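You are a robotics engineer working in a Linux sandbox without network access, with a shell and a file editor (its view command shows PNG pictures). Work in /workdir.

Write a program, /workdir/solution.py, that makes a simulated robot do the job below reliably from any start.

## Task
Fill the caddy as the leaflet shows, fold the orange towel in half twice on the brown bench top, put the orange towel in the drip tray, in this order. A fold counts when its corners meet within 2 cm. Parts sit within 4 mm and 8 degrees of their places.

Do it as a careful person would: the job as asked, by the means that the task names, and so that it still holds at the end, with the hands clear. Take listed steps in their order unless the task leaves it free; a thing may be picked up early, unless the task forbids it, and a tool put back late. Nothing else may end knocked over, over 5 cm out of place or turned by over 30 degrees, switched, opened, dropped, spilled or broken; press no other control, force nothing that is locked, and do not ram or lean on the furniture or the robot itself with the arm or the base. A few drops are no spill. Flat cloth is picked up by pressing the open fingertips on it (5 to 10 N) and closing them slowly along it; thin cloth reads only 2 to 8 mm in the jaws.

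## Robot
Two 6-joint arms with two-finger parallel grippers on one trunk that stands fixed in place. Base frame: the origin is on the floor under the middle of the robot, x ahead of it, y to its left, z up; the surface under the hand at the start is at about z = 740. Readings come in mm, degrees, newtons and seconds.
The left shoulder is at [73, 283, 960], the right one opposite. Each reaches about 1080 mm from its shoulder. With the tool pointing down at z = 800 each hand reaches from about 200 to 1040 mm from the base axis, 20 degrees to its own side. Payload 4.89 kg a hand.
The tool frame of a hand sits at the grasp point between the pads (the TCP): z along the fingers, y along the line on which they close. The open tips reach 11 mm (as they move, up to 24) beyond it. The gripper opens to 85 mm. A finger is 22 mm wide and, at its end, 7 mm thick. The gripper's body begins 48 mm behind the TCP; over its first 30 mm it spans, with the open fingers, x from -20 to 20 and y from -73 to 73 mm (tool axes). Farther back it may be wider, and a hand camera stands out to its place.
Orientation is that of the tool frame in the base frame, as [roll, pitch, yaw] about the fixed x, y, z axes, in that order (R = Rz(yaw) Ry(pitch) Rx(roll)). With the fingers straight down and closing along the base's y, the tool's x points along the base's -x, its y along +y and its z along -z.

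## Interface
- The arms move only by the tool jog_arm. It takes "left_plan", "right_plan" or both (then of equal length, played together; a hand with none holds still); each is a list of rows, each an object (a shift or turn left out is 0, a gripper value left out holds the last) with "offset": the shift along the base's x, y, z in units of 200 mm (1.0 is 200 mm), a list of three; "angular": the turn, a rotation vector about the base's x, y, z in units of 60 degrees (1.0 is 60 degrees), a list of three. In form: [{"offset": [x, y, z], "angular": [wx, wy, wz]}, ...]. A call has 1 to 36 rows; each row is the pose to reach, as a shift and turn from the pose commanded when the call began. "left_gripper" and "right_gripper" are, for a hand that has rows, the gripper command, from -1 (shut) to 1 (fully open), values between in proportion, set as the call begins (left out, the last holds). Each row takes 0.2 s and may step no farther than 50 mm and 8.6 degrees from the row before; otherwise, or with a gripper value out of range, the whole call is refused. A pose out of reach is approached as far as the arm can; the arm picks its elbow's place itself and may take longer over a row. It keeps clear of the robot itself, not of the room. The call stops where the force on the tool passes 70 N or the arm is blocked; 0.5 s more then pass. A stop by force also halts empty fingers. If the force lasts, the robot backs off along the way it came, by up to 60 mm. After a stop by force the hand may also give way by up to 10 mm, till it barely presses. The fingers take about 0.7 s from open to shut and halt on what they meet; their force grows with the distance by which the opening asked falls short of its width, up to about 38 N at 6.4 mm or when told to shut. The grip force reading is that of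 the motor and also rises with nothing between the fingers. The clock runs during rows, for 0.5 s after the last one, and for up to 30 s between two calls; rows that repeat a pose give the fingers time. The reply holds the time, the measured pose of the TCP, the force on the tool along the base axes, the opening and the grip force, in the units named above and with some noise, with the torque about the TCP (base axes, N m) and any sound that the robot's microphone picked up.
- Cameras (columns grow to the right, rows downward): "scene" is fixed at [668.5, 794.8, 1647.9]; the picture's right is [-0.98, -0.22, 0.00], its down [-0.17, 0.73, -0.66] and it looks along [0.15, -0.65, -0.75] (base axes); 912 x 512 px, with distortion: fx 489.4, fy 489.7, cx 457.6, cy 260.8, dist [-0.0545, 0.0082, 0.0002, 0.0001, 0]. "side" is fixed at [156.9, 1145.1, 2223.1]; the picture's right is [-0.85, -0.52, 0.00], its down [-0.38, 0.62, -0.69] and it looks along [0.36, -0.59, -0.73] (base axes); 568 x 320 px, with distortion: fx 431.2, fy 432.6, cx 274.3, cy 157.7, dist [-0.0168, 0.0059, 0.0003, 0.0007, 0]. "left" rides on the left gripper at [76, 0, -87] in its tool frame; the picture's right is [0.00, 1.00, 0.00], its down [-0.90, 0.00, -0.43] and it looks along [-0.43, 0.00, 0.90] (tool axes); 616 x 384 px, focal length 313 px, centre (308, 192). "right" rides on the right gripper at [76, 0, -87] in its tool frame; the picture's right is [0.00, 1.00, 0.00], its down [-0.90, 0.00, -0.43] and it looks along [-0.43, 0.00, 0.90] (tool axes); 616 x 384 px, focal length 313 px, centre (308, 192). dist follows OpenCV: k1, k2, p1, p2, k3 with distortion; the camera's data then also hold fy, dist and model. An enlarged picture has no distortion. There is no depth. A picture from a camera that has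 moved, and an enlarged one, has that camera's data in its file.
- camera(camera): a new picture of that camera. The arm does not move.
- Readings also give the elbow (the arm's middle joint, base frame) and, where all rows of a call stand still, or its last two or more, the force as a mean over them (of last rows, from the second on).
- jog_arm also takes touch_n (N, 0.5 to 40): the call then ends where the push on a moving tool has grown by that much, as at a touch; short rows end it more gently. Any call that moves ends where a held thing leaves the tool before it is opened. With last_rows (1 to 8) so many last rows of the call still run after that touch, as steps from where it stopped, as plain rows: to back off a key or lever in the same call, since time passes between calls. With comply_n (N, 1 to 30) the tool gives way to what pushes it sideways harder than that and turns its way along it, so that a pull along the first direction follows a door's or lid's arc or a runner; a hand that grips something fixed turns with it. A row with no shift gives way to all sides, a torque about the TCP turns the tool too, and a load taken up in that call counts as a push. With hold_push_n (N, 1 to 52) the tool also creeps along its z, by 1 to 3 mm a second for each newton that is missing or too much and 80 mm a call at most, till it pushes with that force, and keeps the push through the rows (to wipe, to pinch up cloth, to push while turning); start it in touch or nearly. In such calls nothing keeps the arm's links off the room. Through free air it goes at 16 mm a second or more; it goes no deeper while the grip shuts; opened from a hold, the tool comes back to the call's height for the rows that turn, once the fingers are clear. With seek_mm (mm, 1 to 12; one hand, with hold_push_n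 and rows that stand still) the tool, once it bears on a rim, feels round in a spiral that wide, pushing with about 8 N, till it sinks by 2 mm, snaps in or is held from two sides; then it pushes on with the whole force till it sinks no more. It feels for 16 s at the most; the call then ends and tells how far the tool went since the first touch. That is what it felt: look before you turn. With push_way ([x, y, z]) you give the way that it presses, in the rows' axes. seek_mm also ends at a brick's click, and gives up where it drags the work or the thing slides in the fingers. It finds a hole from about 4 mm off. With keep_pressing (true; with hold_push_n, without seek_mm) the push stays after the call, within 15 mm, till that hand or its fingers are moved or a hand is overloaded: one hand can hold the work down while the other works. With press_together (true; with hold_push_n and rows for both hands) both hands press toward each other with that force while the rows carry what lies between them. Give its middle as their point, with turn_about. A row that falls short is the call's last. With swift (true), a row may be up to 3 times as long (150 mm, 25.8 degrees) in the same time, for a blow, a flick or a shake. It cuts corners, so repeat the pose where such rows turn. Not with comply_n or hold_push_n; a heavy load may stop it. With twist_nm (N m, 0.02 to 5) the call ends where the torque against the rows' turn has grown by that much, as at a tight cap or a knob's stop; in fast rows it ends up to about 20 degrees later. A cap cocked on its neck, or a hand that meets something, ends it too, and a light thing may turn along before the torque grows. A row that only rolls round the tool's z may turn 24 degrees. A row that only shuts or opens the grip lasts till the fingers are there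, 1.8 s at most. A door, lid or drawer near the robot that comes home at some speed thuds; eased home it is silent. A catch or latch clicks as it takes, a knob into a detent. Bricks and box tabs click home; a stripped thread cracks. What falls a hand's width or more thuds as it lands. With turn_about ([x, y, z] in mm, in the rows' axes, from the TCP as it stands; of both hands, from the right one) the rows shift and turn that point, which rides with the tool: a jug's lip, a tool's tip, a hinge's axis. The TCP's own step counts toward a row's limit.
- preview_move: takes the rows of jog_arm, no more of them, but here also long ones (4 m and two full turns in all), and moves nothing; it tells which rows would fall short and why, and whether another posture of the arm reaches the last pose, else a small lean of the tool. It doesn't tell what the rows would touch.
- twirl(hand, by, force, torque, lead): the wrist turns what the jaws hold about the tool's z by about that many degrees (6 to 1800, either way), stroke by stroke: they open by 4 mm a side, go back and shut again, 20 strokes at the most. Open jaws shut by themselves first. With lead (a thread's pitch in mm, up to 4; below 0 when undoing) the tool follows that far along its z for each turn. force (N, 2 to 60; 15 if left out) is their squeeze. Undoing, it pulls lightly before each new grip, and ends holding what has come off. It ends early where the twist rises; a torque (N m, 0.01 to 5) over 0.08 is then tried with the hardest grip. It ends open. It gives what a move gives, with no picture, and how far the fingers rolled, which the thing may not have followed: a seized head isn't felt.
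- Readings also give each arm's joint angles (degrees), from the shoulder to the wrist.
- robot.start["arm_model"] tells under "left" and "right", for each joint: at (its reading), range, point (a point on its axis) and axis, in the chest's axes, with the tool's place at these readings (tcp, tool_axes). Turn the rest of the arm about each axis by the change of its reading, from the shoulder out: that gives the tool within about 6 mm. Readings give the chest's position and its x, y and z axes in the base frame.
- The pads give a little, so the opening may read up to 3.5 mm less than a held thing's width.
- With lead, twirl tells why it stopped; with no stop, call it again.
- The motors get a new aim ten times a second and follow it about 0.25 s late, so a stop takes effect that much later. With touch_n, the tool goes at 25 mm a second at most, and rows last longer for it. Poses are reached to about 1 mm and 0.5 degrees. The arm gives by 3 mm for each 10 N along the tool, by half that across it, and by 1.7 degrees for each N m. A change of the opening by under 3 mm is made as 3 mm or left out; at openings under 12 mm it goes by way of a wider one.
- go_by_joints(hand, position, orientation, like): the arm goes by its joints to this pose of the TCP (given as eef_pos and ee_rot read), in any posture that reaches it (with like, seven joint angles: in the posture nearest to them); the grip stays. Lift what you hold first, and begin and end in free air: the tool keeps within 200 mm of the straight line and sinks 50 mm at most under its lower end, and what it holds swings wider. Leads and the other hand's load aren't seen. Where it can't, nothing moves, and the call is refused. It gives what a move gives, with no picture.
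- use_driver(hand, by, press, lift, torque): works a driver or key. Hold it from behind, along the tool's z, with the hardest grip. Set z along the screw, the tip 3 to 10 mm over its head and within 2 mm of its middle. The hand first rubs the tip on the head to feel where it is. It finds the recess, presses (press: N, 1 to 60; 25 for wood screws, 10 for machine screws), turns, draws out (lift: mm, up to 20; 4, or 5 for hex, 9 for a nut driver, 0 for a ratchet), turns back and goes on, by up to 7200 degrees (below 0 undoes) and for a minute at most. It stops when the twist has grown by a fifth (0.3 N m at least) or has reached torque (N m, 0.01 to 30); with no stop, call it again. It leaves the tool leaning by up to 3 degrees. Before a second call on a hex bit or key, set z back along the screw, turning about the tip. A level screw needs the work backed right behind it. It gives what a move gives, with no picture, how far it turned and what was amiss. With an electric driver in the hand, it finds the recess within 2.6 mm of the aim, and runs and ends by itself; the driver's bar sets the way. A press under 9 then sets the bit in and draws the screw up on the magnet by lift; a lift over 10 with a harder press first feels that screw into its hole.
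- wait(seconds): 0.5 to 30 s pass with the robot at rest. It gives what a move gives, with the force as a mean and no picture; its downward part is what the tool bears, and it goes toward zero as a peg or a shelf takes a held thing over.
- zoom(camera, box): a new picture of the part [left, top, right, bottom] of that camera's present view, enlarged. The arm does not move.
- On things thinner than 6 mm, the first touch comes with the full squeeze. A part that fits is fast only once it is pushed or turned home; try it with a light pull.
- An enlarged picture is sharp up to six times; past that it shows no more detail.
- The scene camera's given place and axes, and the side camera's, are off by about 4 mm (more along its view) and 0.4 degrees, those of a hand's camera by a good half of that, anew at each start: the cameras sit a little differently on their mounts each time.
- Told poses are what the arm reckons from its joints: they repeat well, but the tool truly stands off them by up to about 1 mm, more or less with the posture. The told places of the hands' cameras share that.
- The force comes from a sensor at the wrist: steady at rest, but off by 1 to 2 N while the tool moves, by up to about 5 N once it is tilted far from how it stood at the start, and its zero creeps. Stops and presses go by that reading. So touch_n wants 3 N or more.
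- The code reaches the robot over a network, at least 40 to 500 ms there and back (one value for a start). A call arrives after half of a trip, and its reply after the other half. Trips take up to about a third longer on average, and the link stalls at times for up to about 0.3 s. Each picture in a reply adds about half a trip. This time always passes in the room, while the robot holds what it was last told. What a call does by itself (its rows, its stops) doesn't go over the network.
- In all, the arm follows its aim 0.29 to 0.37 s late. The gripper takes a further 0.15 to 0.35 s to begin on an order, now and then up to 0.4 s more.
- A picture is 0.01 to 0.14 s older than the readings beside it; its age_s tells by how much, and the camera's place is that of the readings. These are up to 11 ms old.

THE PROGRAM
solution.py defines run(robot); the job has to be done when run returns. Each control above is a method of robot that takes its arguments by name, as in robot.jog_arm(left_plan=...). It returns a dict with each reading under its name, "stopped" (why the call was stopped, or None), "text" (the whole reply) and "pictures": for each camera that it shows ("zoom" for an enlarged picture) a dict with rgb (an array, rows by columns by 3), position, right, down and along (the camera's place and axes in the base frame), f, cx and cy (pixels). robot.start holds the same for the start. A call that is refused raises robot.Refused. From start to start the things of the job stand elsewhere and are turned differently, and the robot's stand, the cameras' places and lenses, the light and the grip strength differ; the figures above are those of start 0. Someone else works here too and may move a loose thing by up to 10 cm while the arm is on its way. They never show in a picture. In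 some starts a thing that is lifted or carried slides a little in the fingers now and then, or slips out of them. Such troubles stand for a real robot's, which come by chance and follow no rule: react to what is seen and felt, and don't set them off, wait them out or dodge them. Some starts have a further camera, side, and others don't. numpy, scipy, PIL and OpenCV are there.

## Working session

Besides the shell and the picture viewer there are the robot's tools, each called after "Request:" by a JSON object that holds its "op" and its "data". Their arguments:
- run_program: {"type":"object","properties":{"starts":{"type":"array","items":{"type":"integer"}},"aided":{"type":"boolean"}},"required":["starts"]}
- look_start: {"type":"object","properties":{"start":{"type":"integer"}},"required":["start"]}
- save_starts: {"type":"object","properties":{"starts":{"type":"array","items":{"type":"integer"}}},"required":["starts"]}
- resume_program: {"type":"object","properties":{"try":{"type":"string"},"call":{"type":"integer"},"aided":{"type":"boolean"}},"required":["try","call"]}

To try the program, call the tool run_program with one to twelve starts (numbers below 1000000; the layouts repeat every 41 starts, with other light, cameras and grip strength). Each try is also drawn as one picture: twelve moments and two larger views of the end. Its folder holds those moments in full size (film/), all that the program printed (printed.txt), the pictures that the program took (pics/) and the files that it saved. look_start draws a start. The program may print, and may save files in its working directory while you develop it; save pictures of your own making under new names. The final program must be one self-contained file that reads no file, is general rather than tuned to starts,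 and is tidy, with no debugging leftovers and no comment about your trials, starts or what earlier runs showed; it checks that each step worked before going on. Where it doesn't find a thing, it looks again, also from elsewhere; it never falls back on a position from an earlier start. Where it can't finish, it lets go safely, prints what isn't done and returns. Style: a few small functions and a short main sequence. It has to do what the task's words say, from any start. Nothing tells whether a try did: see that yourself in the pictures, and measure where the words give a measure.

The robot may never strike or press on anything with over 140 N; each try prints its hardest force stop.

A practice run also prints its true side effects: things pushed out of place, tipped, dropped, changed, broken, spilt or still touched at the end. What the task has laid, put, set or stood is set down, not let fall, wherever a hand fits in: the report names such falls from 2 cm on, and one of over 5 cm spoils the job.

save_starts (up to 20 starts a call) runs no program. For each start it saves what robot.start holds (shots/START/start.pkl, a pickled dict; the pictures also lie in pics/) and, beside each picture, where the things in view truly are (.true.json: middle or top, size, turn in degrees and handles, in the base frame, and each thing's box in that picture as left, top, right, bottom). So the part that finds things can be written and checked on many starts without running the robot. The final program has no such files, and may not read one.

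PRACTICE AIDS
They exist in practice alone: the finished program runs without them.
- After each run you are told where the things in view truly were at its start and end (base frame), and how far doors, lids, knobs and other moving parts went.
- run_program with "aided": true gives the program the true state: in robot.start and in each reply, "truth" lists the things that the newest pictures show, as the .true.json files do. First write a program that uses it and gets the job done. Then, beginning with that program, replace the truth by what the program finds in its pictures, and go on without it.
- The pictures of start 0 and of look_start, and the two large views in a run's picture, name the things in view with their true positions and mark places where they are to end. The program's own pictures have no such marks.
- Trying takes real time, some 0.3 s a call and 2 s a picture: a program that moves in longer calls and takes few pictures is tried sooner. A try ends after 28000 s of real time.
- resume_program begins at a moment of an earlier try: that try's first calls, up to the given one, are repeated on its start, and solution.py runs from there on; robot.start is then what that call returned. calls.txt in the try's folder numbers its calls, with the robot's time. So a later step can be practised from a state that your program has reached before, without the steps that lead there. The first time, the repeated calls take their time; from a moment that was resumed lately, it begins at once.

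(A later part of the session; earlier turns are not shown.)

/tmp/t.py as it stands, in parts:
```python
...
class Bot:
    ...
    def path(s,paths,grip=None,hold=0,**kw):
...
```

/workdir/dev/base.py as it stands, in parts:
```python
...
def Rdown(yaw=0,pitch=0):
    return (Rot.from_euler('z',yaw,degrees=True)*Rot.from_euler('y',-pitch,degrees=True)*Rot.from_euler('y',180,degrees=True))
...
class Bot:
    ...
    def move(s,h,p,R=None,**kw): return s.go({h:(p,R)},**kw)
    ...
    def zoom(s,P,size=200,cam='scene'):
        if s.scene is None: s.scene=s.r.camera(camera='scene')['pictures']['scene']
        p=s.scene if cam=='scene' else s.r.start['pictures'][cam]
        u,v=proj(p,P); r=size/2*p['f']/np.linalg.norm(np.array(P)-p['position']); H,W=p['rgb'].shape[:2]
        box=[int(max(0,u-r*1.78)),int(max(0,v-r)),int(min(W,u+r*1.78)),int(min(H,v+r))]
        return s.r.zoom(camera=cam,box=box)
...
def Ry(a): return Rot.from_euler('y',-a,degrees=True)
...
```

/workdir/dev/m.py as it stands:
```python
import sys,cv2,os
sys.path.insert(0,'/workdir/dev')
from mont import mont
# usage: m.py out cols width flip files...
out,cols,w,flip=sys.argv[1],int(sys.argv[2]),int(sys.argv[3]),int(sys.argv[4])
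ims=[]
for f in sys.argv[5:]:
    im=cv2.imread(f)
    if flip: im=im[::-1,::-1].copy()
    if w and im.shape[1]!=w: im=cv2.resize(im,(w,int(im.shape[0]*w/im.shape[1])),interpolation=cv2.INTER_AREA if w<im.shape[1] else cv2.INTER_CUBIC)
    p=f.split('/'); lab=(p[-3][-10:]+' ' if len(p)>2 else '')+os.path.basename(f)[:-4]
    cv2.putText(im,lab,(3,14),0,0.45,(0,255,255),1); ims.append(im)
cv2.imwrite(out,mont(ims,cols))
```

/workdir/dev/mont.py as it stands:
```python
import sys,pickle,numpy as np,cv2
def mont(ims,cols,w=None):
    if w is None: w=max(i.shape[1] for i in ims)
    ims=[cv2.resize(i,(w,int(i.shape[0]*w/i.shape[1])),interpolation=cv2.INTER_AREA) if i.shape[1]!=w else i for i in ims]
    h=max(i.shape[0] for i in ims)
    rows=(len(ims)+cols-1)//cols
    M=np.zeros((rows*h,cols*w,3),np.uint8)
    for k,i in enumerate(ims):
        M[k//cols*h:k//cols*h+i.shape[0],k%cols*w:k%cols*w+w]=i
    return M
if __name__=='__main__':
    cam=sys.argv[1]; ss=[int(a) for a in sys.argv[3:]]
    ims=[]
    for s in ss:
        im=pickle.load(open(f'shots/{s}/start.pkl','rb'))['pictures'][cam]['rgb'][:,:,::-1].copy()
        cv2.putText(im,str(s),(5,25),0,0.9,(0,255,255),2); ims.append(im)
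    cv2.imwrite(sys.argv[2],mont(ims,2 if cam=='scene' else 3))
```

```bash
cd /workdir && cat dev/pair.py && cat dev/kin.py && cat dev/show.sh
```

```text
SIDE={'left':1,'right':-1}
def pairpose(M,phi,s,lean,splay,w=4):
    out={}
    for h,k in SIDE.items():
        R=Rz(phi)*Ry(-lean)*Rx(-k*(splay[h] if isinstance(splay,dict) else splay))*Rdown(-90*k)
        out[h]=(tcp(np.array(M,float)+Rz(phi).apply([0,k*s,0]),R,w),R)
    return out
def pairpath(b,keys,s,splay,step=22,hold=0,**kw):
    """keys: (x,y,z,phi,lean)"""
    keys=np.array(keys,float); rows=[]
    for k0,k1 in zip(keys,keys[1:]):
        n=int(max(1,np.ceil(np.linalg.norm((k1-k0)[:3])/step),np.ceil(np.linalg.norm((k1-k0)[3:])/5)))
        rows+=[k0+(k1-k0)*f for f in np.linspace(0,1,n+1)[1:]]
    for i in range(0,len(rows),30):
        P=[pairpose(r[:3],r[3],s,r[4],splay) for r in rows[i:i+30]]
        b.path({h:[p[h] for p in P] for h in H},hold=hold if i+30>=len(rows) else 0,**kw)
        for ln in b.last['text'].split('\n'):
            if 'row' in ln: print('  #',ln[:200])
def pairpinch(b,M,phi,s,splay,W,push=7,shut=0):
    M=np.array(M,float)
    b.go(pairpose(M+[0,0,60],phi,s,0,splay),grip=W)
    b.go(pairpose(M+[0,0,6+11*np.sin(np.radians(splay))],phi,s,0,splay,W),hold=1)
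    b.still(H,8,hold_push_n=push)
    b.still(H,7 if shut else 4,grip=shut,hold_push_n=push); b.say('shut',*H)
def T(b,tag,zoom=None):
    r=b.zoom(*zoom) if zoom else b.r.camera(camera='scene')
    for t in r['truth']:
        if 'towel' in t['name']:
            C=np.array(t['own_corners']); print(tag,C.astype(int).tolist(),'top',t['top_z'],'pairs',int(np.linalg.norm((C[0]-C[1])[:2])),int(np.linalg.norm((C[2]-C[3])[:2])),'spread',spread(C)); return C
def flatten(b):
    C=T(b,'start')
    R={'left':Rdown(-90),'right':Rdown(90)}
    b.go({'left':([750,200,900],R['left']),'right':([750,-200,900],R['right'])},grip=10)
    P={'right':C[0]+[25,25,0],'left':C[3]+[25,-25,0]}
    tips(b,{h:P[h]+[0,0,6] for h in H},R,10,hold=1)
    b.still(H,8,hold_push_n=4)
    b.go({'left':(b.pose('left')[0]+[-15,0,0],None),'right':(b.pose('right')[0]+[-35,0,0],None)},step=5,hold_push_n=4)
    b.go({h:(b.pose(h)[0]+[0,0,50],None) for h in H})
    return T(b,'flat')
def fold1(b,C,xe=760,ye=-10,phi1=0):
    A,B=(C[0]+C[1])/2,(C[2]+C[3])/2; M=(A+B)/2; s=np.linalg.norm(B-A)/2-16; phi=np.degrees(np.arctan2(A[0]-B[0],B[1]-A[1]))
    pairpinch(b,M,phi,s,0,42)
    u=Rz(phi1).apply([1,0,0]); E=np.array([xe,ye,740.]); k=lambda d,z,l:[*(E-u*d+[0,0,z]),phi1,l]
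    pairpath(b,[[*M,phi,0],[M[0],M[1],890,phi,0],k(240,150,30),k(240,105,30)],s,0,hold=2)
    pairpath(b,[k(240,105,30),k(110,85,30),k(0,12,35)],s,0)
    b.still(H,3,grip=20)
    b.go({h:(b.pose(h)[0]+u*25+[0,0,60],None) for h in H},step=15)
    return T(b,'fold1',([690,-15,760],330))
def fold2(b,C,xe=810,ye=-15,splay=12,W=50,off=0,inset=18):
    A,B=(C[0]+C[1])/2,(C[2]+C[3])/2; phi=np.degrees(np.arctan2(B[1]-A[1],B[0]-A[0])); u=Rz(phi).apply([1,0,0])
    M=(A+B)/2+Rz(phi).apply([off,-72,2]); s=72-inset
    b.go({'left':([600,150,900],Rdown(-45)),'right':([750,-150,900],Rdown(135))})
    pairpinch(b,M,phi,s,splay,W); T(b,'shut',([690,-15,790],330))
    pairpath(b,[[*M,phi,0],[M[0],M[1],955,phi,0]],s,splay,hold=1); T(b,'up',([690,-15,850],330))
    pairpath(b,[[M[0],M[1],955,phi,0],[520,ye,955,0,15],[520,ye,885,0,30]],s,splay,hold=3); T(b,'front',([520,-15,820],330))
    pairpath(b,[[520,ye,885,0,30],[595,ye,880,0,30],[xe-100,ye,830,0,30]],s,splay); T(b,'mid',([650,-15,790],330))
    pairpath(b,[[xe-100,ye,830,0,30],[xe,ye,757,0,35]],s,splay); T(b,'down',([700,-15,790],330))
    b.still(H,3,grip=max(26,shut+14))
    b.go({h:(b.pose(h)[0]+[25,0,60],None) for h in H},step=15)
    b.go({'left':([650,300,950],Rdown(-45)),'right':([650,-300,950],Rdown(45))})
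    b.zoom([780,60,755],100)
    return T(b,'fold2',([710,-15,750],220))
def fold2(b,C,xe=810,ye=-15,splay=8,W=60,off=0,near=26,far=20,push=9,show=True,l2=22,shut=0):
    A,B=(C[0]+C[1])/2,(C[2]+C[3])/2; phi=np.degrees(np.arctan2(B[1]-A[1],B[0]-A[0])); u=Rz(phi).apply([1,0,0])
    M=(A+B)/2+Rz(phi).apply([off,-(near+146-far)/2,2]); s=(146-near-far)/2
    b.go({'left':([600,150,900],Rdown(-45)),'right':([750,-150,900],Rdown(135))})
    pairpinch(b,M,phi,s,splay,W,push,shut)
    Z=lambda tag,*z: T(b,tag,z) if show else None
    Z('shut',[690,-15,770],150)
    pairpath(b,[[*M,phi,0],[M[0],M[1],955,phi,0]],s,splay,hold=1); Z('up',[690,-15,850],330)
    pairpath(b,[[M[0],M[1],955,phi,0],[520,ye,955,0,15],[520,ye,885,0,30]],s,splay,hold=3); Z('front',[520,-15,820],330)
    pairpath(b,[[520,ye,885,0,30],[595,ye,880,0,30],[xe-100,ye,830,0,30],[xe,ye,757,0,l2]],s,splay); Z('down',[700,-15,790],330)
    b.still(H,3,grip=max(26,shut+14))
    b.go({h:(b.pose(h)[0]+[0,0,60],None) for h in H},step=15)
    b.go({'left':([650,300,950],Rdown(-45)),'right':([650,-300,950],Rdown(45))})
    b.zoom([780,60,755],100)
    return T(b,'fold2',([710,-15,750],220))
def endfold(b,C,W=56,shut=15,DX=62,END=70,lean=52,push=9,H0=140,zend=775):
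    h='right'; R=Rdown()
    b.go({'left':([600,450,1000],Rdown()),'right':([700,100,900],R)})
    P=(C[2]+C[3])/2+[DX,-W/2-11,2]
    b.move(h,tcp(P+[0,0,50],R),R,grip=W); b.move(h,tcp(P+[0,0,6],R,W),R,hold=1)
    b.still([h],8,hold_push_n=push); b.still([h],7 if shut else 4,grip=shut,hold_push_n=push); b.say('shut',h)
    C=T(b,'shut',([700,150,760],150))
    S={h:tip(b,h)}; E={h:np.array([S[h][0],C[0][1]+END,zend])}
    def pt(f):
        a=np.pi*f; Rr=Rx(lean*f)*R
        return tcp(S[h]+(E[h]-S[h])*(1-np.cos(a))/2+[0,0,H0*np.sin(a)],Rr),Rr
    for f0,f1 in((0,.6),(.6,1)):
        b.path({h:[pt(f) for f in np.linspace(f0,f1,15)[1:]]}); T(b,f1,([700,-80,790],260))
    b.still([h],3,grip=shut+22); T(b,'open',([700,-150,760],150))
    b.by(h,[0,-60,30],step=10)
    b.move(h,[620,-300,950],Rdown(),grip=85)
    return T(b,'fold2',([700,-115,750],220))
def jog(b,C,deep=4,block=True):
    xo=(C[0][0]+C[3][0])/2; yc=C[:,1].min()
    R={'left':Rdown(-90,0),'right':Rdown(90,0)}
    R['right']=Rx(12)*Ry(10)*R['right']; R['left']=Rx(-12)*R['left']
    Tp={'left':np.array([xo+165,yc-5,757.]),'right':np.array([xo-40,yc-12,743.5])}
    tips(b,{h:Tp[h]+[0,0,60] for h in H},R,grip=0)
    tips(b,{'right':Tp['right'],'left':Tp['left']+[0,0,15]},R,hold=1)
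    b.still(['left'],8,hold_push_n=2,keep_pressing=True); b.say('hold','left')
    T(b,'before',([xo+20,yc,755],120))
    tips(b,{'right':Tp['right']+[33+deep,0,0]},R,step=5,hold=1); b.say('in','right')
    T(b,'pushed',([xo+20,yc,755],120))
    tips(b,{'right':Tp['right']},R,step=10)
    T(b,'back')
    b.go({h:(b.pose(h)[0]+[0,0,60],None) for h in H},step=15)
    b.go({'left':([650,300,950],Rdown(-45)),'right':([650,-300,950],Rdown(45))})
    return T(b,'jogged',([710,-15,750],220))
def stripframe(C):
    A,B=(C[0]+C[1])/2,(C[2]+C[3])/2; phi=np.degrees(np.arctan2(B[1]-A[1],B[0]-A[0]))
    return (A+B)/2+Rz(phi).apply([0,-73,0]),phi
def turn1(b,C,to=(778,-25),push=5):
    h='right'; M,phi=stripframe(C); R=Rdown(phi-90)
    b.go({'left':([600,450,1000],Rdown()),'right':([700,-50,900],R)},grip=85)
    b.move(h,tcp(M+[0,0,12],R,85),R,hold=1)
    b.still([h],8,hold_push_n=push); b.say('press',h)
    p=b.pose(h)[0]
    key=lambda f:(np.array([np.interp(f,[0,.5,.8,1],[p[0],to[0]+15,to[0]+15,to[0]]),p[1]+(to[1]-p[1])*f,p[2]]),Rdown(phi-90-phi*min(1,f/.85)))
    b.path({h:[key(f) for f in np.linspace(0,1,25)[1:]]},hold_push_n=push); b.say('turned',h)
    b.by(h,[0,0,60])
    return T(b,'turned',([760,-25,750],330))
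def ortho(p,z,x0,x1,y0,y1,res=1.):
    X,Y=np.meshgrid(np.arange(x0,x1,res),np.arange(y0,y1,res),indexing='ij')
    d=np.stack([X,Y,np.full(X.shape,z)],-1)-p['position']; w=d@p['along']
    return cv2.remap(np.ascontiguousarray(p['rgb']),(p['cx']+p['f']*(d@p['right'])/w).astype('f4'),(p['cy']+p['f']*(d@p['down'])/w).astype('f4'),cv2.INTER_LINEAR)
def orange(im):
    f=cv2.GaussianBlur(im,(0,0),1).astype(float)+1
    return (f[...,0]/f[...,1]>1.6)&(f[...,0]/f[...,2]>1.9)&(f[...,0]>40)
def nearend(b,C):
    c=C[0]; pic=b.zoom([c[0]+40,c[1]-60,750],260)['pictures']['zoom']
    m=orange(ortho(pic,751,c[0]-80,c[0]+140,c[1]-190,c[1]+60)).astype('u1')
    n,lab,st,cen=cv2.connectedComponentsWithStats(m); k=lab[80+25,190-30]
    P=np.argwhere(lab==k)+[c[0]-80,c[1]-190]
    (u,v),(w,h),a=cv2.minAreaRect(P.astype('f4')); a=(a+45)%90-45
    Q=P@Rz(a).as_matrix()[:2,:2]; E=Rz(a).apply([np.percentile(Q[:,0],2),(Q[:,1].min()+Q[:,1].max())/2,747]); print('end',E.round(),round(a),round(w),round(h))
    return E,a
def slide(b,h,P,a0,Q,a1,z,push=5,W=85):
    R=Rdown(a0); P=np.array([P[0],P[1],z],float)
    b.move(h,tcp(P+[0,0,50],R,W),R,grip=W); b.move(h,tcp(P+[0,0,4],R,W),R,hold=1)
    b.still([h],8,hold_push_n=push); p=b.pose(h)[0]
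    b.move(h,[Q[0],Q[1],p[2]],Rdown(a1),step=8,hold_push_n=push); b.by(h,[0,0,50])
def facegrip(b,E,a,lean=75,deep=24,W=40,z=746):
    h='right'; R=Rz(a)*Ry(lean)*Rdown(-90); u=Rz(a).apply([1,0,0]); P=np.array([E[0],E[1],z])+u*deep
    b.move(h,tcp(P-u*60+[0,0,110],R),Rz(a)*Ry(35)*Rdown(-90),grip=W)
    b.move(h,tcp(P-u*50,R),R); b.r.camera(camera=h)
    b.move(h,tcp(P,R),R,step=10,hold=1)
    b.still([h],1,grip=0); b.say('grip',h); b.r.camera(camera=h)
    return P
def trace(b,h,keys,yaw=-90,step=25,hold=0,a=0):
    """keys: x,y,z,lean of the tip"""
    keys=np.array(keys,float); rows=[]
    for k0,k1 in zip(keys,keys[1:]):
        n=int(max(1,np.ceil(np.linalg.norm((k1-k0)[:3])/step),np.ceil(abs(k1[3]-k0[3])/4.5)))
        rows+=[k0+(k1-k0)*f for f in np.linspace(0,1,n+1)[1:]]
    for i in range(0,len(rows),30):
        Rs=[Rz(a)*Ry(r[3])*Rdown(yaw) for r in rows[i:i+30]]
        b.path({h:[(tcp(r[:3],R),R) for r,R in zip(rows[i:i+30],Rs)]},hold=hold if i+30>=len(rows) else 0)
        for ln in b.last['text'].split('\n'):
            if 'row' in ln: print('  #',ln[:200])
def sfold(b,P,y=-40,x0=600,lean=75):
    h='right'; Z=lambda tag,z=850,s=420:T(b,tag,([680,y,z],s))
    trace(b,h,[[*P,lean],[P[0],P[1],800,55],[560,y,950,20],[540,y,1150,0]],hold=4); Z('hang',950,520)
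    trace(b,h,[[540,y,1150,0],[540,y,1080,0],[600,y,1070,0],[740,y,1020,0],[x0+265,y,925,0]],hold=2); C=Z('laid')
    x0=C[2:,0].mean(); yy=y
    trace(b,h,[[865,y,925,0],[x0+200,y,915,10],[x0+110,y,860,40],[x0+50,y,800,65]],hold=1); C=Z('over',790,300)
    d=(C[2:].mean(0)-C[:2].mean(0)); yy=y+d[1]
    trace(b,h,[[x0+50,y,800,65],[C[2:,0].mean()+24,yy,768,75]],hold=1); C=Z('down',760,220)
    b.still([h],3,grip=18); b.by(h,[-50,0,8],step=10)
    b.move(h,[520,-200,950],Rdown(-45,20),grip=85)
    return T(b,'fold2',([700,y,750],240))
def orange(im):
    f=cv2.GaussianBlur(im,(0,0),1).astype(float)+1
    return (f[...,0]/f[...,1]>1.45)&(f[...,0]/f[...,2]>1.6)&(f[...,0]>40)
def nearend(b,C):
    c=C[0]; pic=b.zoom([c[0]+40,c[1]-60,750],260)['pictures']['zoom']
    m=orange(ortho(pic,751,c[0]-80,c[0]+140,c[1]-190,c[1]+60)).astype('u1')
    n,lab,st,cen=cv2.connectedComponentsWithStats(m); k=min((i for i in range(1,n) if st[i,4]>2000),key=lambda i:cen[i][1])
    P=np.argwhere(lab==k)+[c[0]-80,c[1]-190]
    (u,v),(w,h),a=cv2.minAreaRect(P.astype('f4')); a=(a+45)%90-45
    Q=P@Rz(a).as_matrix()[:2,:2]; E=Rz(a).apply([np.percentile(Q[:,0],4),(Q[:,1].min()+Q[:,1].max())/2,747]); print('end',E.round(),round(a),round(w),round(h))
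    return E,a
def fold1(b,C,xe=770,ye=-10,phi1=0,pre=4):
    A,B=(C[0]+C[1])/2,(C[2]+C[3])/2; M=(A+B)/2-[pre,0,0]; s=np.linalg.norm(B-A)/2-16; phi=np.degrees(np.arctan2(A[0]-B[0],B[1]-A[1]))
    pairpinch(b,M,phi,s,0,42)
    u=Rz(phi1).apply([1,0,0]); E=np.array([xe,ye,740.]); k=lambda d,z,l:[*(E-u*d+[0,0,z]),phi1,l]
    pairpath(b,[[*M,phi,0],[M[0],M[1],890,phi,0],k(250,150,30),k(250,105,30)],s,0,hold=2)
    pairpath(b,[k(250,105,30),k(110,85,30),k(0,12,35)],s,0)
    b.still(H,3,grip=20)
    b.go({h:(b.pose(h)[0]+u*25+[0,0,60],None) for h in H},step=15)
    return T(b,'fold1')
def turn1(b,C,to=(780,-40),push=5,over=15):
    h='right'; M,phi=stripframe(C); R=Rdown(phi-90)
    b.go({'left':([600,450,1000],Rdown()),'right':([700,-50,900],R)},grip=85)
    b.move(h,tcp(M+[0,0,12],R,85),R,hold=1)
    b.still([h],8,hold_push_n=push)
    p=b.pose(h)[0]
    key=lambda f:(np.array([np.interp(f,[0,.5,1],[p[0],to[0]+25,to[0]+25]),p[1]+(to[1]-p[1])*f,p[2]]),Rdown(phi-90-(phi+over)*f))
    b.path({h:[key(f) for f in np.linspace(0,1,25)[1:]]},hold_push_n=push)
    b.by(h,[0,0,60])
    return T(b,'turned',([760,-25,750],330))
def sfold(b,P,y=-90,xt=895,lean=82,adv=0):
    h='right'; Z=lambda tag,z=850,s=420:T(b,tag,([680,y,z],s))
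    trace(b,h,[[*P,lean],[P[0],P[1],800,55],[560,y,950,20],[540,y,1150,0]],hold=4); C=T(b,'hang'); depth=C[:2,2].mean()-1150+3
    trace(b,h,[[540,y,1150,0],[540,y,1080,0],[600,y,1070,0],[740,y,1020,0],[xt,y,925,5]],hold=2); C=Z('laid')
    xf=C[2:,0].mean()+depth; yy=C[3,1]-73
    trace(b,h,[[xt,y,925,5],[xf+160-adv,yy,915,15],[xf+68-adv,yy,860,45],[xf+12-adv/2,yy,800,68]],hold=1); T(b,'over')
    trace(b,h,[[xf+12-adv/2,yy,800,68],[xf,yy,768,75]],hold=1); T(b,'down')
    b.still([h],3,grip=18); b.by(h,[-50,0,8],step=10)
    b.move(h,[560,-200,900],Rdown(-45,20),grip=85)
    return T(b,'fold2',([700,y,750],240))
def carry(b,C,lean=45,glean=82):
    h='right'
    E=np.array([C[:,0].mean(),C[:,1].mean()-72,0])
    slide(b,h,E+[75,0,0],0,[570+75,E[1]],0,764); b.move(h,[560,-200,900],Rdown(-45,20)); C=T(b,'slid',([700,-90,750],240))
    P=facegrip(b,[567,C[:,1].mean()-72],0,lean=glean,deep=22,W=75,z=752); T(b,'gripped')
    trace(b,h,[[*P,glean],[P[0]+10,P[1],800,60],[680,P[1],900,35],[740,P[1],975,25]],hold=2); r=b.zoom([740,-90,850],330); T(b,'hang')
    t=dict(yaw=-77,centre=[898.,-391,752]); a=t['yaw']+90; c=np.array(t['centre']); c[2]=744; u=Rz(a).apply([1,0,0])
    k=lambda d,z,l:[*(c+u*d+[0,0,z]),l]
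    R=Rz(a)*Ry(30)*Rdown(-90); b.move(h,tcp(k(110,235,0)[:3],R),R,step=25,hold=3)
    trace(b,h,[k(110,235,30),k(110,185,30),k(50,160,30),k(-10,110,35)],a=a); T(b,'half',([*c[:2],800],330))
    trace(b,h,[k(-10,110,35),k(-45,60,40),k(-62,24,lean)],a=a,step=15,hold=1); T(b,'down',([*c[:2],770],330)); b.say('down',h)
    b.still([h],3,grip=32); b.by(h,-u*35+[0,0,25],step=8); b.by(h,[0,0,100])
    b.move(h,[600,-300,950],Rdown(-45),grip=85)
    return T(b,'tray',([*c[:2],750],300))

def relc(C,a): 
    Q=(C-C[3])@Rz(a).as_matrix(); return np.round(Q[:3,:2]).astype(int).tolist()
def carry2(b,C,side=72,lean=45,glean=82,deep=22):
    h='right'
    P=facegrip(b,[567,C[:,1].mean()-side],0,lean=glean,deep=deep,W=75,z=752); C=T(b,'gripped'); print(relc(C,0))
    trace(b,h,[[*P,glean],[P[0]+10,P[1],800,60],[680,P[1],900,35],[740,P[1],975,25]],hold=2); r=b.zoom([740,-90,850],330); T(b,'hang')
    t=dict(yaw=-77,centre=[898.,-391,752]); a=t['yaw']+90; c=np.array(t['centre']); c[2]=744; u=Rz(a).apply([1,0,0])
    k=lambda d,z,l:[*(c+u*d+[0,0,z]),l]
    R=Rz(a)*Ry(30)*Rdown(-90); b.move(h,tcp(k(110,235,0)[:3],R),R,step=25,hold=3)
    trace(b,h,[k(110,235,30),k(110,185,30),k(50,160,30),k(-10,110,35),k(-45,60,40),k(-62,24,lean)],a=a,hold=1); print(relc(T(b,'down',([*c[:2],770],330)),a))
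    b.still([h],3,grip=32); b.by(h,-u*35+[0,0,25],step=8); b.by(h,[0,0,100])
    print(relc(T(b,'tray',([*c[:2],750],300)),a))
import numpy as np,pickle
from scipy.spatial.transform import Rotation as Rot
from scipy.optimize import least_squares
AM=pickle.load(open('/workdir/shots/0/start.pkl','rb'))['arm_model']; J=[0,1,3,4,5,6]
def fk(h,q):
    m=AM[h]; R=np.eye(3); t=np.zeros(3); pts=[]; axs=[]
    for k,j in enumerate(J):
        a=np.array(m['axis'][j]); p=np.array(m['point'][j])+[0,0,960]
        pts.append(R@p+t); axs.append(R@a)
        r=Rot.from_rotvec(a/np.linalg.norm(a)*(q[k]-m['at'][j]),degrees=True).as_matrix()
        t=R@(p-r@p)+t; R=R@r
    return R@(np.array(m['tcp'])+[0,0,960])+t,R@np.array(m['tool_axes']).T,pts,axs
def home(h): return np.array([AM[h]['at'][j] for j in J])
def ik(h,p,R,q0=None):
    q0=guess(h,p,R) if q0 is None else q0; rg=np.array([AM[h]['range'][j] for j in J])
    def f(q):
        P,M,_,_=fk(h,q); return np.r_[P-p,3*Rot.from_matrix(M@R.as_matrix().T).as_rotvec(degrees=True)]
    r=least_squares(f,np.clip(q0,rg[:,0]+.01,rg[:,1]-.01),bounds=(rg[:,0],rg[:,1])); return r.x,np.linalg.norm(r.fun)
def caps(h,q):
    P,M,p,a=fk(h,q); n=p[1]-p[0]; n/=np.linalg.norm(n)
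    w1=p[3]; w2=p[4]; w3=p[5]; d23=(w3-w2)/np.linalg.norm(w3-w2); z=M[:,2]
    return dict(upper=(p[1],p[2]+n*131,55),fore=(p[2],p[3],42),w1=(w1-n*30,w2,42),w2=(w2-d23*50,w3,42),w3=(w3-z*50,P-z*80,42),cam=(P+M@[76,0,-87],P+M@[76,0,-100],22))
def segd(a,b,c,d):
    t=np.linspace(0,1,15)[:,None]; return np.min(np.linalg.norm((a+(b-a)*t)[:,None]-(c+(d-c)*t)[None],axis=2))
def clear(ql,qr):
    A,B=caps('left',ql),caps('right',qr)
    return min((round(segd(a[0],a[1],b[0],b[1])-a[2]-b[2]),k,l) for k,a in A.items() for l,b in B.items())
def check(poses,tag=''):
    q={h:ik(h,*poses[h]) for h in poses}
    print(tag,*[f"{h[0]} {np.round(q[h][0]).astype(int).tolist()} err {q[h][1]:.0f}" for h in q],clear(q['left'][0],q['right'][0]) if len(q)==2 else '')

def guess(h,p,R):
    q=home(h).copy(); x=R.apply([-1,0,0]); y=R.apply([0,1,0]); yaw=np.degrees(np.arctan2(x[1]-y[0],x[0]+y[1]))
    q[5]=((q[0]+yaw if h=='left' else 17-yaw)+180)%360-180
    return q
#!/bin/bash
# show.sh [run-dir] cols width  pattern : montage of the run's own pictures
R=${1:-$(ls -d /workdir/runs/* | tail -1)}; [ "$R" = l ] && R=$(ls -d /workdir/runs/* | tail -1)
cd $R/pics; python3 /workdir/dev/m.py /workdir/v/a.png ${2:-3} ${3:-600} 0 $(ls *.png | grep -v ^000 | grep -E "${4:-.}")
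```

View /workdir/start0/pics/000_scene.png

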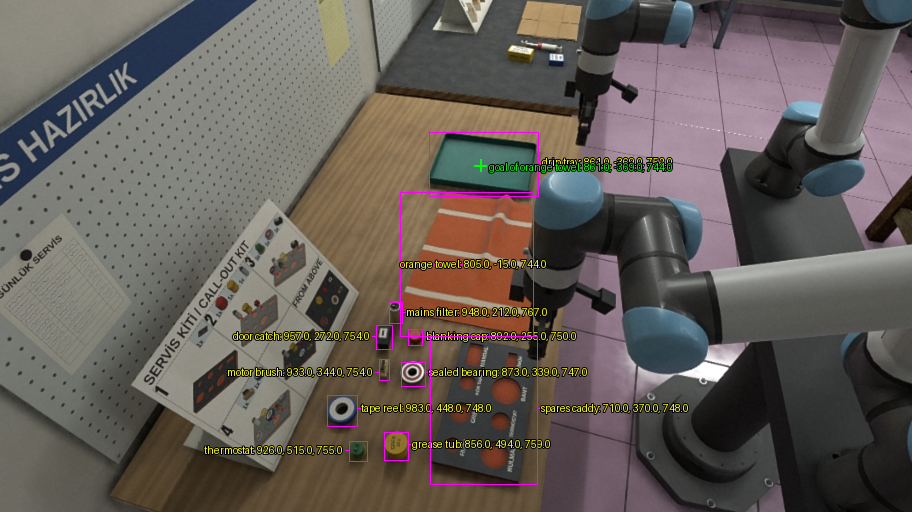

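```bash
cd /workdir && python3 -c "
import json
t=json.load(open('shots/0/pics/000_scene.true.json'))
print(type(t))
for x in (t if isinstance(t,list) else t['things']): print(x)
"; ls shots/0/pics; ls v; cat dev/m.py
```

```text
<class 'dict'>
{'name': 'mains filter', 'centre': [948.0, 212.0, 767.0], 'size': [25.0, 25.0, 54.0], 'yaw': -92.0, 'tilt': 0, 'foot_top_z': [740.0, 794.0], 'box': [389, 302, 402, 323]}
{'name': 'grease tub', 'centre': [856.0, 494.0, 759.0], 'size': [41.0, 41.0, 37.0], 'yaw': -75.0, 'tilt': 0, 'foot_top_z': [740.0, 777.0], 'box': [384, 432, 408, 460]}
{'name': 'blanking cap', 'centre': [892.0, 255.0, 750.0], 'size': [29.0, 29.0, 20.0], 'yaw': -63.0, 'tilt': 0, 'foot_top_z': [740.0, 760.0], 'box': [408, 329, 422, 345]}
{'name': 'door catch', 'centre': [957.0, 272.0, 754.0], 'size': [50.0, 26.0, 28.0], 'yaw': -80.0, 'tilt': 0, 'foot_top_z': [740.0, 768.0], 'box': [376, 325, 392, 349]}
{'name': 'sealed bearing', 'centre': [873.0, 339.0, 747.0], 'size': [47.0, 47.0, 14.0], 'yaw': -87.0, 'tilt': 0, 'foot_top_z': [740.0, 754.0], 'box': [401, 362, 425, 386]}
{'name': 'thermostat', 'centre': [926.0, 515.0, 755.0], 'size': [32.0, 32.0, 30.0], 'yaw': -87.0, 'tilt': 0, 'foot_top_z': [740.0, 770.0], 'box': [349, 441, 367, 461]}
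{'name': 'tape reel', 'centre': [983.0, 448.0, 748.0], 'size': [55.0, 55.0, 17.0], 'yaw': -86.0, 'tilt': 0, 'foot_top_z': [740.0, 757.0], 'box': [327, 395, 357, 426]}
{'name': 'motor brush', 'centre': [933.0, 344.0, 754.0], 'size': [40.0, 16.0, 28.0], 'yaw': -79.0, 'tilt': 0, 'foot_top_z': [740.0, 768.0], 'box': [379, 359, 389, 380]}
{'name': 'orange towel', 'centre': [805.0, -15.0, 744.0], 'corners': [[671.0, -225.0, 743.0], [944.0, -225.0, 743.0], [953.0, 192.0, 743.0], [657.0, 194.0, 744.0]], 'top_z': 769.0, 'own_corners': [[671.0, -225.0, 743.0], [944.0, -225.0, 743.0], [953.0, 192.0, 743.0], [657.0, 194.0, 744.0]], 'lies_open': 0.99, 'box': [400, 192, 533, 336]}
{'name': 'brown bench top', 'top': [960.0, 0.0, 740.0], 'size': [1380.0, 730.0], 'yaw': -90.0}
{'name': 'drip', 'top': [861.0, -369.0, 744.0], 'size': [224.0, 284.0], 'yaw': -89.0}
{'name': 'spares caddy', 'centre': [710.0, 370.0, 748.0], 'size': [270.0, 160.0, 16.0], 'yaw': -90.0, 'tilt': 0, 'foot_top_z': [740.0, 756.0], 'box': [430, 336, 537, 484]}
{'name': 'drip tray', 'centre': [861.0, -369.0, 752.0], 'size': [230.0, 290.0, 25.0], 'yaw': -89.0, 'tilt': 0, 'foot_top_z': [740.0, 765.0], 'box': [429, 132, 538, 196]}
000_left.json
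000_left.png
000_left.true.json
000_right.json
000_right.png
000_right.true.json
000_scene.json
000_scene.png
000_scene.true.json
000_side.json
000_side.png
000_side.true.json
a.png
b.png
m1.png
m2.png
summ.txt
import sys,cv2,os
sys.path.insert(0,'/workdir/dev')
from mont import mont
# usage: m.py out cols width flip files...
out,cols,w,flip=sys.argv[1],int(sys.argv[2]),int(sys.argv[3]),int(sys.argv[4])
ims=[]
for f in sys.argv[5:]:
    im=cv2.imread(f)
    if flip: im=im[::-1,::-1].copy()
    if w and im.shape[1]!=w: im=cv2.resize(im,(w,int(im.shape[0]*w/im.shape[1])),interpolation=cv2.INTER_AREA if w<im.shape[1] else cv2.INTER_CUBIC)
    p=f.split('/'); lab=(p[-3][-10:]+' ' if len(p)>2 else '')+os.path.basename(f)[:-4]
    cv2.putText(im,lab,(3,14),0,0.45,(0,255,255),1); ims.append(im)
cv2.imwrite(out,mont(ims,cols))
```

View /workdir/shots/0/pics/000_left.png

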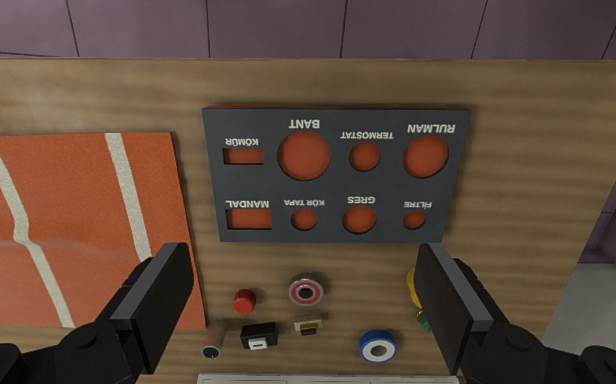

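```bash
cd /workdir && cat shots/0/pics/000_left.json; echo; python3 -c "
import json
t=json.load(open('shots/0/pics/000_left.true.json')); print(t.keys())
import glob
for n in range(30):
    t=json.load(open(f'shots/{n}/pics/000_scene.true.json'))['things']
    print(n,' '.join(f\"{x['name'].split()[-1][:4]}{int(x['centre'][0])},{int(x['centre'][1])},{int(x['yaw'])+90}\" for x in t if 'centre' in x and x['name'] not in('orange towel','spares caddy','drip tray')))
"; cat dev/mont.py
```

```text
{"position": [569.3, 339.5, 1075.8], "right": [0.0003, 1.0, -0.0001], "down": [0.9026, -0.0002, 0.4304], "along": [0.4304, -0.0003, -0.9026], "f": 313.4, "cx": 308.0, "cy": 192.0, "age_s": 0.122}
dict_keys(['time_s', 'things'])
0 filt948,212,-2 tub856,494,15 cap892,255,27 catc957,272,10 bear873,339,3 ther926,515,3 reel983,448,4 brus933,344,11
1 filt962,286,19 tub833,486,19 cap845,256,7 catc908,266,11 bear844,347,-16 ther976,494,4 reel942,373,26 brus856,420,23
2 filt871,218,33 tub856,482,13 cap942,262,33 catc1003,261,24 bear852,337,15 ther1011,439,7 reel931,340,9 brus896,409,-9
3 filt1014,225,16 tub875,498,18 cap872,220,-13 catc935,240,-7 bear849,332,1 ther1054,509,-13 reel951,389,44 brus843,426,30
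4 filt936,238,-1 tub864,482,-11 cap866,253,29 catc966,295,7 bear841,338,10 ther924,496,-1 reel945,386,27 brus873,420,5
5 filt983,272,-4 tub861,507,42 cap860,266,-3 catc922,270,8 bear847,341,0 ther1039,511,-8 reel966,465,32 brus848,437,27
6 filt953,240,4 tub858,524,-10 cap855,265,34 catc961,319,-16 bear844,357,7 ther937,534,-5 reel919,437,5 brus897,368,3
7 filt905,233,19 tub854,529,1 cap845,227,20 catc953,292,4 bear847,354,8 ther998,525,-18 reel930,427,13 brus854,428,2
8 filt976,219,-16 tub868,522,34 cap878,275,3 catc932,298,11 bear854,355,5 ther1024,514,-20 reel934,428,-9 brus852,450,-13
9 filt967,231,36 tub878,500,12 cap834,274,1 catc921,302,-20 bear857,334,5 ther954,514,-7 reel948,384,-17 brus835,410,19
10 filt848,215,7 tub836,541,6 cap841,268,43 catc930,289,18 bear862,356,10 ther1025,510,13 reel936,386,5 brus866,446,9
11 filt926,250,19 tub873,541,-1 cap852,268,-17 catc996,236,-15 bear837,348,-6 ther930,487,4 reel984,371,16 brus873,468,33
12 filt935,248,40 tub850,507,1 cap845,281,7 catc937,321,8 bear843,349,23 ther1050,487,-1 reel989,395,-11 brus840,449,-9
13 filt913,262,3 tub871,525,-16 cap848,233,16 catc902,346,15 bear841,348,8 ther955,501,21 reel971,369,16 brus867,439,-12
14 filt890,216,8 tub844,528,30 cap839,258,9 catc953,302,-15 bear858,339,14 ther952,507,-13 reel953,375,6 brus866,419,-5
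15 filt941,231,37 tub838,500,1 cap883,237,-21 catc966,304,-3 bear848,343,0 ther905,526,-12 reel938,416,3 brus900,328,11
16 filt899,216,18 tub847,492,19 cap876,280,10 catc1008,267,14 bear852,347,20 ther1008,364,9 reel916,422,0 brus952,325,-10
17 filt932,265,6 tub851,493,2 cap912,220,5 catc933,329,8 bear864,337,16 ther935,511,16 reel966,438,2 brus851,422,13
18 filt909,273,5 tub831,536,12 cap838,269,5 catc948,334,10 bear860,351,12 ther935,534,-6 reel922,461,15 brus821,430,-16
19 filt904,271,23 tub849,491,25 cap952,268,-10 catc922,333,16 bear850,346,-6 ther943,485,0 reel939,405,3 brus839,418,7
20 filt875,220,46 tub846,518,16 cap885,269,9 catc941,275,18 bear845,333,3 ther936,504,16 reel920,414,0 brus816,400,0
21 filt919,216,-12 tub863,539,29 cap871,221,19 catc978,343,38 bear834,335,-11 ther1020,512,-14 reel967,425,0 brus862,428,28
22 filt979,143,0 tub839,520,37 cap962,228,1 catc958,291,34 bear870,342,16 ther966,537,-3 reel927,458,32 brus947,369,24
23 filt917,239,47 tub860,520,7 cap850,223,48 catc958,332,16 bear862,358,0 ther1009,515,5 reel965,408,13 brus824,428,-6
24 filt961,246,24 tub862,505,-10 cap849,258,-23 catc911,252,-11 bear838,347,4 ther940,506,0 reel927,335,-26 brus831,434,-1
25 filt900,217,-4 tub830,536,0 cap851,272,4 catc928,311,29 bear857,340,6 ther934,492,-14 reel918,412,-2 brus843,424,-7
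26 filt991,190,-20 tub871,504,30 cap832,266,-14 catc964,254,38 bear870,342,17 ther943,524,-3 reel984,458,-11 brus921,423,12
27 filt978,281,28 tub847,518,8 cap885,242,-20 catc920,320,1 bear841,341,-16 ther948,525,-10 reel914,400,1 brus844,427,15
28 filt954,274,26 tub843,506,24 cap900,234,0 catc918,338,8 bear851,341,5 ther915,502,1 reel941,429,20 brus817,420,-5
29 filt835,226,-12 tub843,518,-7 cap909,233,4 catc979,335,-2 bear846,346,15 ther991,510,4 reel955,409,-13 brus930,307,-18
import sys,pickle,numpy as np,cv2
def mont(ims,cols,w=None):
    if w is None: w=max(i.shape[1] for i in ims)
    ims=[cv2.resize(i,(w,int(i.shape[0]*w/i.shape[1])),interpolation=cv2.INTER_AREA) if i.shape[1]!=w else i for i in ims]
    h=max(i.shape[0] for i in ims)
    rows=(len(ims)+cols-1)//cols
    M=np.zeros((rows*h,cols*w,3),np.uint8)
    for k,i in enumerate(ims):
        M[k//cols*h:k//cols*h+i.shape[0],k%cols*w:k%cols*w+w]=i
    return M
if __name__=='__main__':
    cam=sys.argv[1]; ss=[int(a) for a in sys.argv[3:]]
    ims=[]
    for s in ss:
        im=pickle.load(open(f'shots/{s}/start.pkl','rb'))['pictures'][cam]['rgb'][:,:,::-1].copy()
        cv2.putText(im,str(s),(5,25),0,0.9,(0,255,255),2); ims.append(im)
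    cv2.imwrite(sys.argv[2],mont(ims,2 if cam=='scene' else 3))
```

```bash
cd /workdir && cat > dev/collect.py <<'EOF'
NAMES=['blanking cap','grease tub','mains filter','thermostat','sealed bearing','door catch','motor brush','tape reel']
def run(robot):
    b=Bot(robot); out=[]; h='left'
    def snap(tag,box=None):
        r=robot.zoom(camera=h,box=box) if box else robot.camera(camera=h)
        p=r['pictures']['zoom' if box else h]
        out.append(dict(tag=tag,pic=p,truth=r['truth'],pos=b.last[h+'_eef_pos'],rot=b.last[h+'_ee_rot'],w=b.last[h+'_gripper_width'])); return r['truth']
    b.move(h,[690,370,1000],Rdown(0),hold=2,grip=85); snap('c0')
    b.move(h,[710,420,1000],Rdown(-90),hold=2); snap('c1')
    b.move(h,[710,320,1000],Rdown(90),hold=2); snap('c2')
    b.move(h,[700,370,860],Rdown(0),hold=2); snap('c3')
    b.move(h,[850,370,1030],Ry(8)*Rdown(0),hold=2); tr=snap('s0')
    b.move(h,[850,370,1030],Ry(8)*Rdown(0),hold=2,grip=0); tr+=snap('s1')
    tr={t['name']:t for t in tr}
    for n in NAMES:
        t=tr[n]; c=np.array(t['centre']); lean=float(np.clip((np.hypot(c[0]-60,c[1]-420)-880)/4,0,25))
        R=Ry(lean)*Rdown(0); b.move(h,[c[0]-5,c[1],t['foot_top_z'][1]]-R.apply([0,0,95]),R,hold=2,grip=85)
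        if 'reach' in b.last['text']: print(n,'reach')
        snap(n,[308-154,192-96,308+154,192+96])
    pickle.dump(out,open('data.pkl','wb'))
EOF
cat dev/base.py dev/collect.py > solution.py
```

```text
(no output)
```

Request:
{"op": "run_program", "data": {"starts": [0,3], "aided": true}}

```text
start 0: the program ran to its end; ended at 35 s after 28 calls; force stops 0; side effects: none; picture: runs/032_start0/film.png
truly, at the start (base frame, mm): mains filter middle [948.0, 212.0, 767.0], turned -92.0 degrees; grease tub middle [856.0, 494.0, 759.0], turned -75.0 degrees; blanking cap middle [892.0, 255.0, 750.0], turned -63.0 degrees; door catch middle [957.0, 272.0, 754.0], turned -80.0 degrees; sealed bearing middle [873.0, 339.0, 747.0], turned -87.0 degrees; thermostat middle [926.0, 515.0, 755.0], turned -87.0 degrees; tape reel middle [983.0, 448.0, 748.0], turned -86.0 degrees; motor brush middle [933.0, 344.0, 754.0], turned -79.0 degrees; orange towel middle [805.0, -15.0, 744.0], its own corners [[671.0, -225.0, 743.0], [944.0, -225.0, 743.0], [953.0, 192.0, 743.0], [657.0, 194.0, 744.0]], 99% lying open; brown bench top top [960.0, 0.0, 740.0], turned -90.0 degrees; drip top [861.0, -369.0, 744.0], turned -89.0 degrees; spares caddy middle [710.0, 370.0, 748.0], turned -90.0 degrees; drip tray middle [861.0, -369.0, 752.0], turned -89.0 degrees
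truly, at the end (base frame, mm): mains filter middle [948.0, 212.0, 767.0], turned -92.0 degrees; grease tub middle [856.0, 494.0, 759.0], turned -75.0 degrees; blanking cap middle [892.0, 255.0, 750.0], turned -63.0 degrees; door catch middle [957.0, 272.0, 754.0], turned -80.0 degrees; sealed bearing middle [873.0, 339.0, 747.0], turned -87.0 degrees; thermostat middle [926.0, 515.0, 755.0], turned -87.0 degrees; tape reel middle [983.0, 448.0, 748.0], turned -86.0 degrees; motor brush middle [933.0, 344.0, 754.0], turned -79.0 degrees; orange towel middle [805.0, -15.0, 744.0], its own corners [[671.0, -225.0, 743.0], [944.0, -225.0, 743.0], [953.0, 192.0, 743.0], [657.0, 194.0, 744.0]], 99% lying open; brown bench top top [960.0, 0.0, 740.0], turned -90.0 degrees; drip top [861.0, -369.0, 744.0], turned -89.0 degrees; leaflet middle [1154.0, 375.0, 873.0], turned -91.0 degrees; spares caddy middle [710.0, 370.0, 748.0], turned -90.0 degrees; drip tray middle [861.0, -369.0, 752.0], turned -89.0 degrees

start 3: the program ran to its end; ended at 46 s after 28 calls; force stops 0; side effects: none; picture: runs/032_start3/film.png
truly, at the start (base frame, mm): mains filter middle [1014.0, 225.0, 767.0], turned -74.0 degrees; grease tub middle [875.0, 498.0, 759.0], turned -72.0 degrees; blanking cap middle [872.0, 220.0, 750.0], turned -103.0 degrees; door catch middle [935.0, 240.0, 754.0], turned -97.0 degrees; sealed bearing middle [849.0, 332.0, 747.0], turned -89.0 degrees; thermostat middle [1054.0, 509.0, 755.0], turned -103.0 degrees; tape reel middle [951.0, 389.0, 748.0], turned -46.0 degrees; motor brush middle [843.0, 426.0, 754.0], turned -60.0 degrees; orange towel middle [805.0, -15.0, 744.0], its own corners [[671.0, -225.0, 743.0], [944.0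, -225.0, 743.0], [953.0, 192.0, 743.0], [657.0, 194.0, 744.0]], 99% lying open; brown bench top top [960.0, 0.0, 740.0], turned -90.0 degrees; drip top [890.0, -392.0, 744.0], turned -112.0 degrees; spares caddy middle [710.0, 370.0, 748.0], turned -90.0 degrees; drip tray middle [890.0, -392.0, 752.0], turned -112.0 degrees
truly, at the end (base frame, mm): mains filter middle [1014.0, 225.0, 767.0], turned -74.0 degrees; grease tub middle [875.0, 498.0, 759.0], turned -72.0 degrees; blanking cap middle [872.0, 220.0, 750.0], turned -103.0 degrees; door catch middle [935.0, 240.0, 754.0], turned -97.0 degrees; sealed bearing middle [849.0, 332.0, 747.0], turned -89.0 degrees; thermostat middle [1054.0, 509.0, 755.0], turned -103.0 degrees; tape reel middle [951.0, 389.0, 748.0], turned -46.0 degrees; motor brush middle [843.0, 426.0, 754.0], turned -60.0 degrees; orange towel middle [805.0, -15.0, 744.0], its own corners [[671.0, -225.0, 743.0], [944.0, -225.0, 743.0], [953.0, 192.0, 743.0], [657.0, 194.0, 744.0]], 99% lying open; brown bench top top [960.0, 0.0, 740.0], turned -90.0 degrees; drip top [890.0, -392.0, 744.0], turned -112.0 degrees; spares caddy middle [710.0, 370.0, 748.0], turned -90.0 degrees; leaflet middle [1170.0, 198.0, 873.0], turned -95.0 degrees; drip tray middle [890.0, -392.0, 752.0], turned -112.0 degrees
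```

```bash
cd /workdir && ls runs/032_start3 runs/032_start3/pics | head -60; cat > /tmp/v1.py <<'EOF'
import pickle,sys,cv2,numpy as np
sys.path.insert(0,'dev'); from mont import mont
D=pickle.load(open('runs/032_start3/data.pkl','rb'))
cv2.imwrite('v/a.png',mont([d['pic']['rgb'][:,:,::-1] for d in D[:6]],3))
cv2.imwrite('v/b.png',mont([d['pic']['rgb'][::-1,::-1,::-1][20:370,108:508] for d in D[6:]],4))
EOF
python3 /tmp/v1.py
```

```text
runs/032_start3:
calls.txt
data.pkl
film
film.png
pics
printed.txt
solution.py

runs/032_start3/pics:
000_left.json
000_left.png
000_right.json
000_right.png
000_scene.json
000_scene.png
000_side.json
000_side.png
002_left.json
002_left.png
005_left.json
005_left.png
008_left.json
008_left.png
010_left.json
010_left.png
013_left.json
013_left.png
015_left.json
015_left.png
018_zoom.json
018_zoom.png
020_zoom.json
020_zoom.png
023_zoom.json
023_zoom.png
025_zoom.json
025_zoom.png
028_zoom.json
028_zoom.png
030_zoom.json
030_zoom.png
033_zoom.json
033_zoom.png
035_zoom.json
035_zoom.png
```

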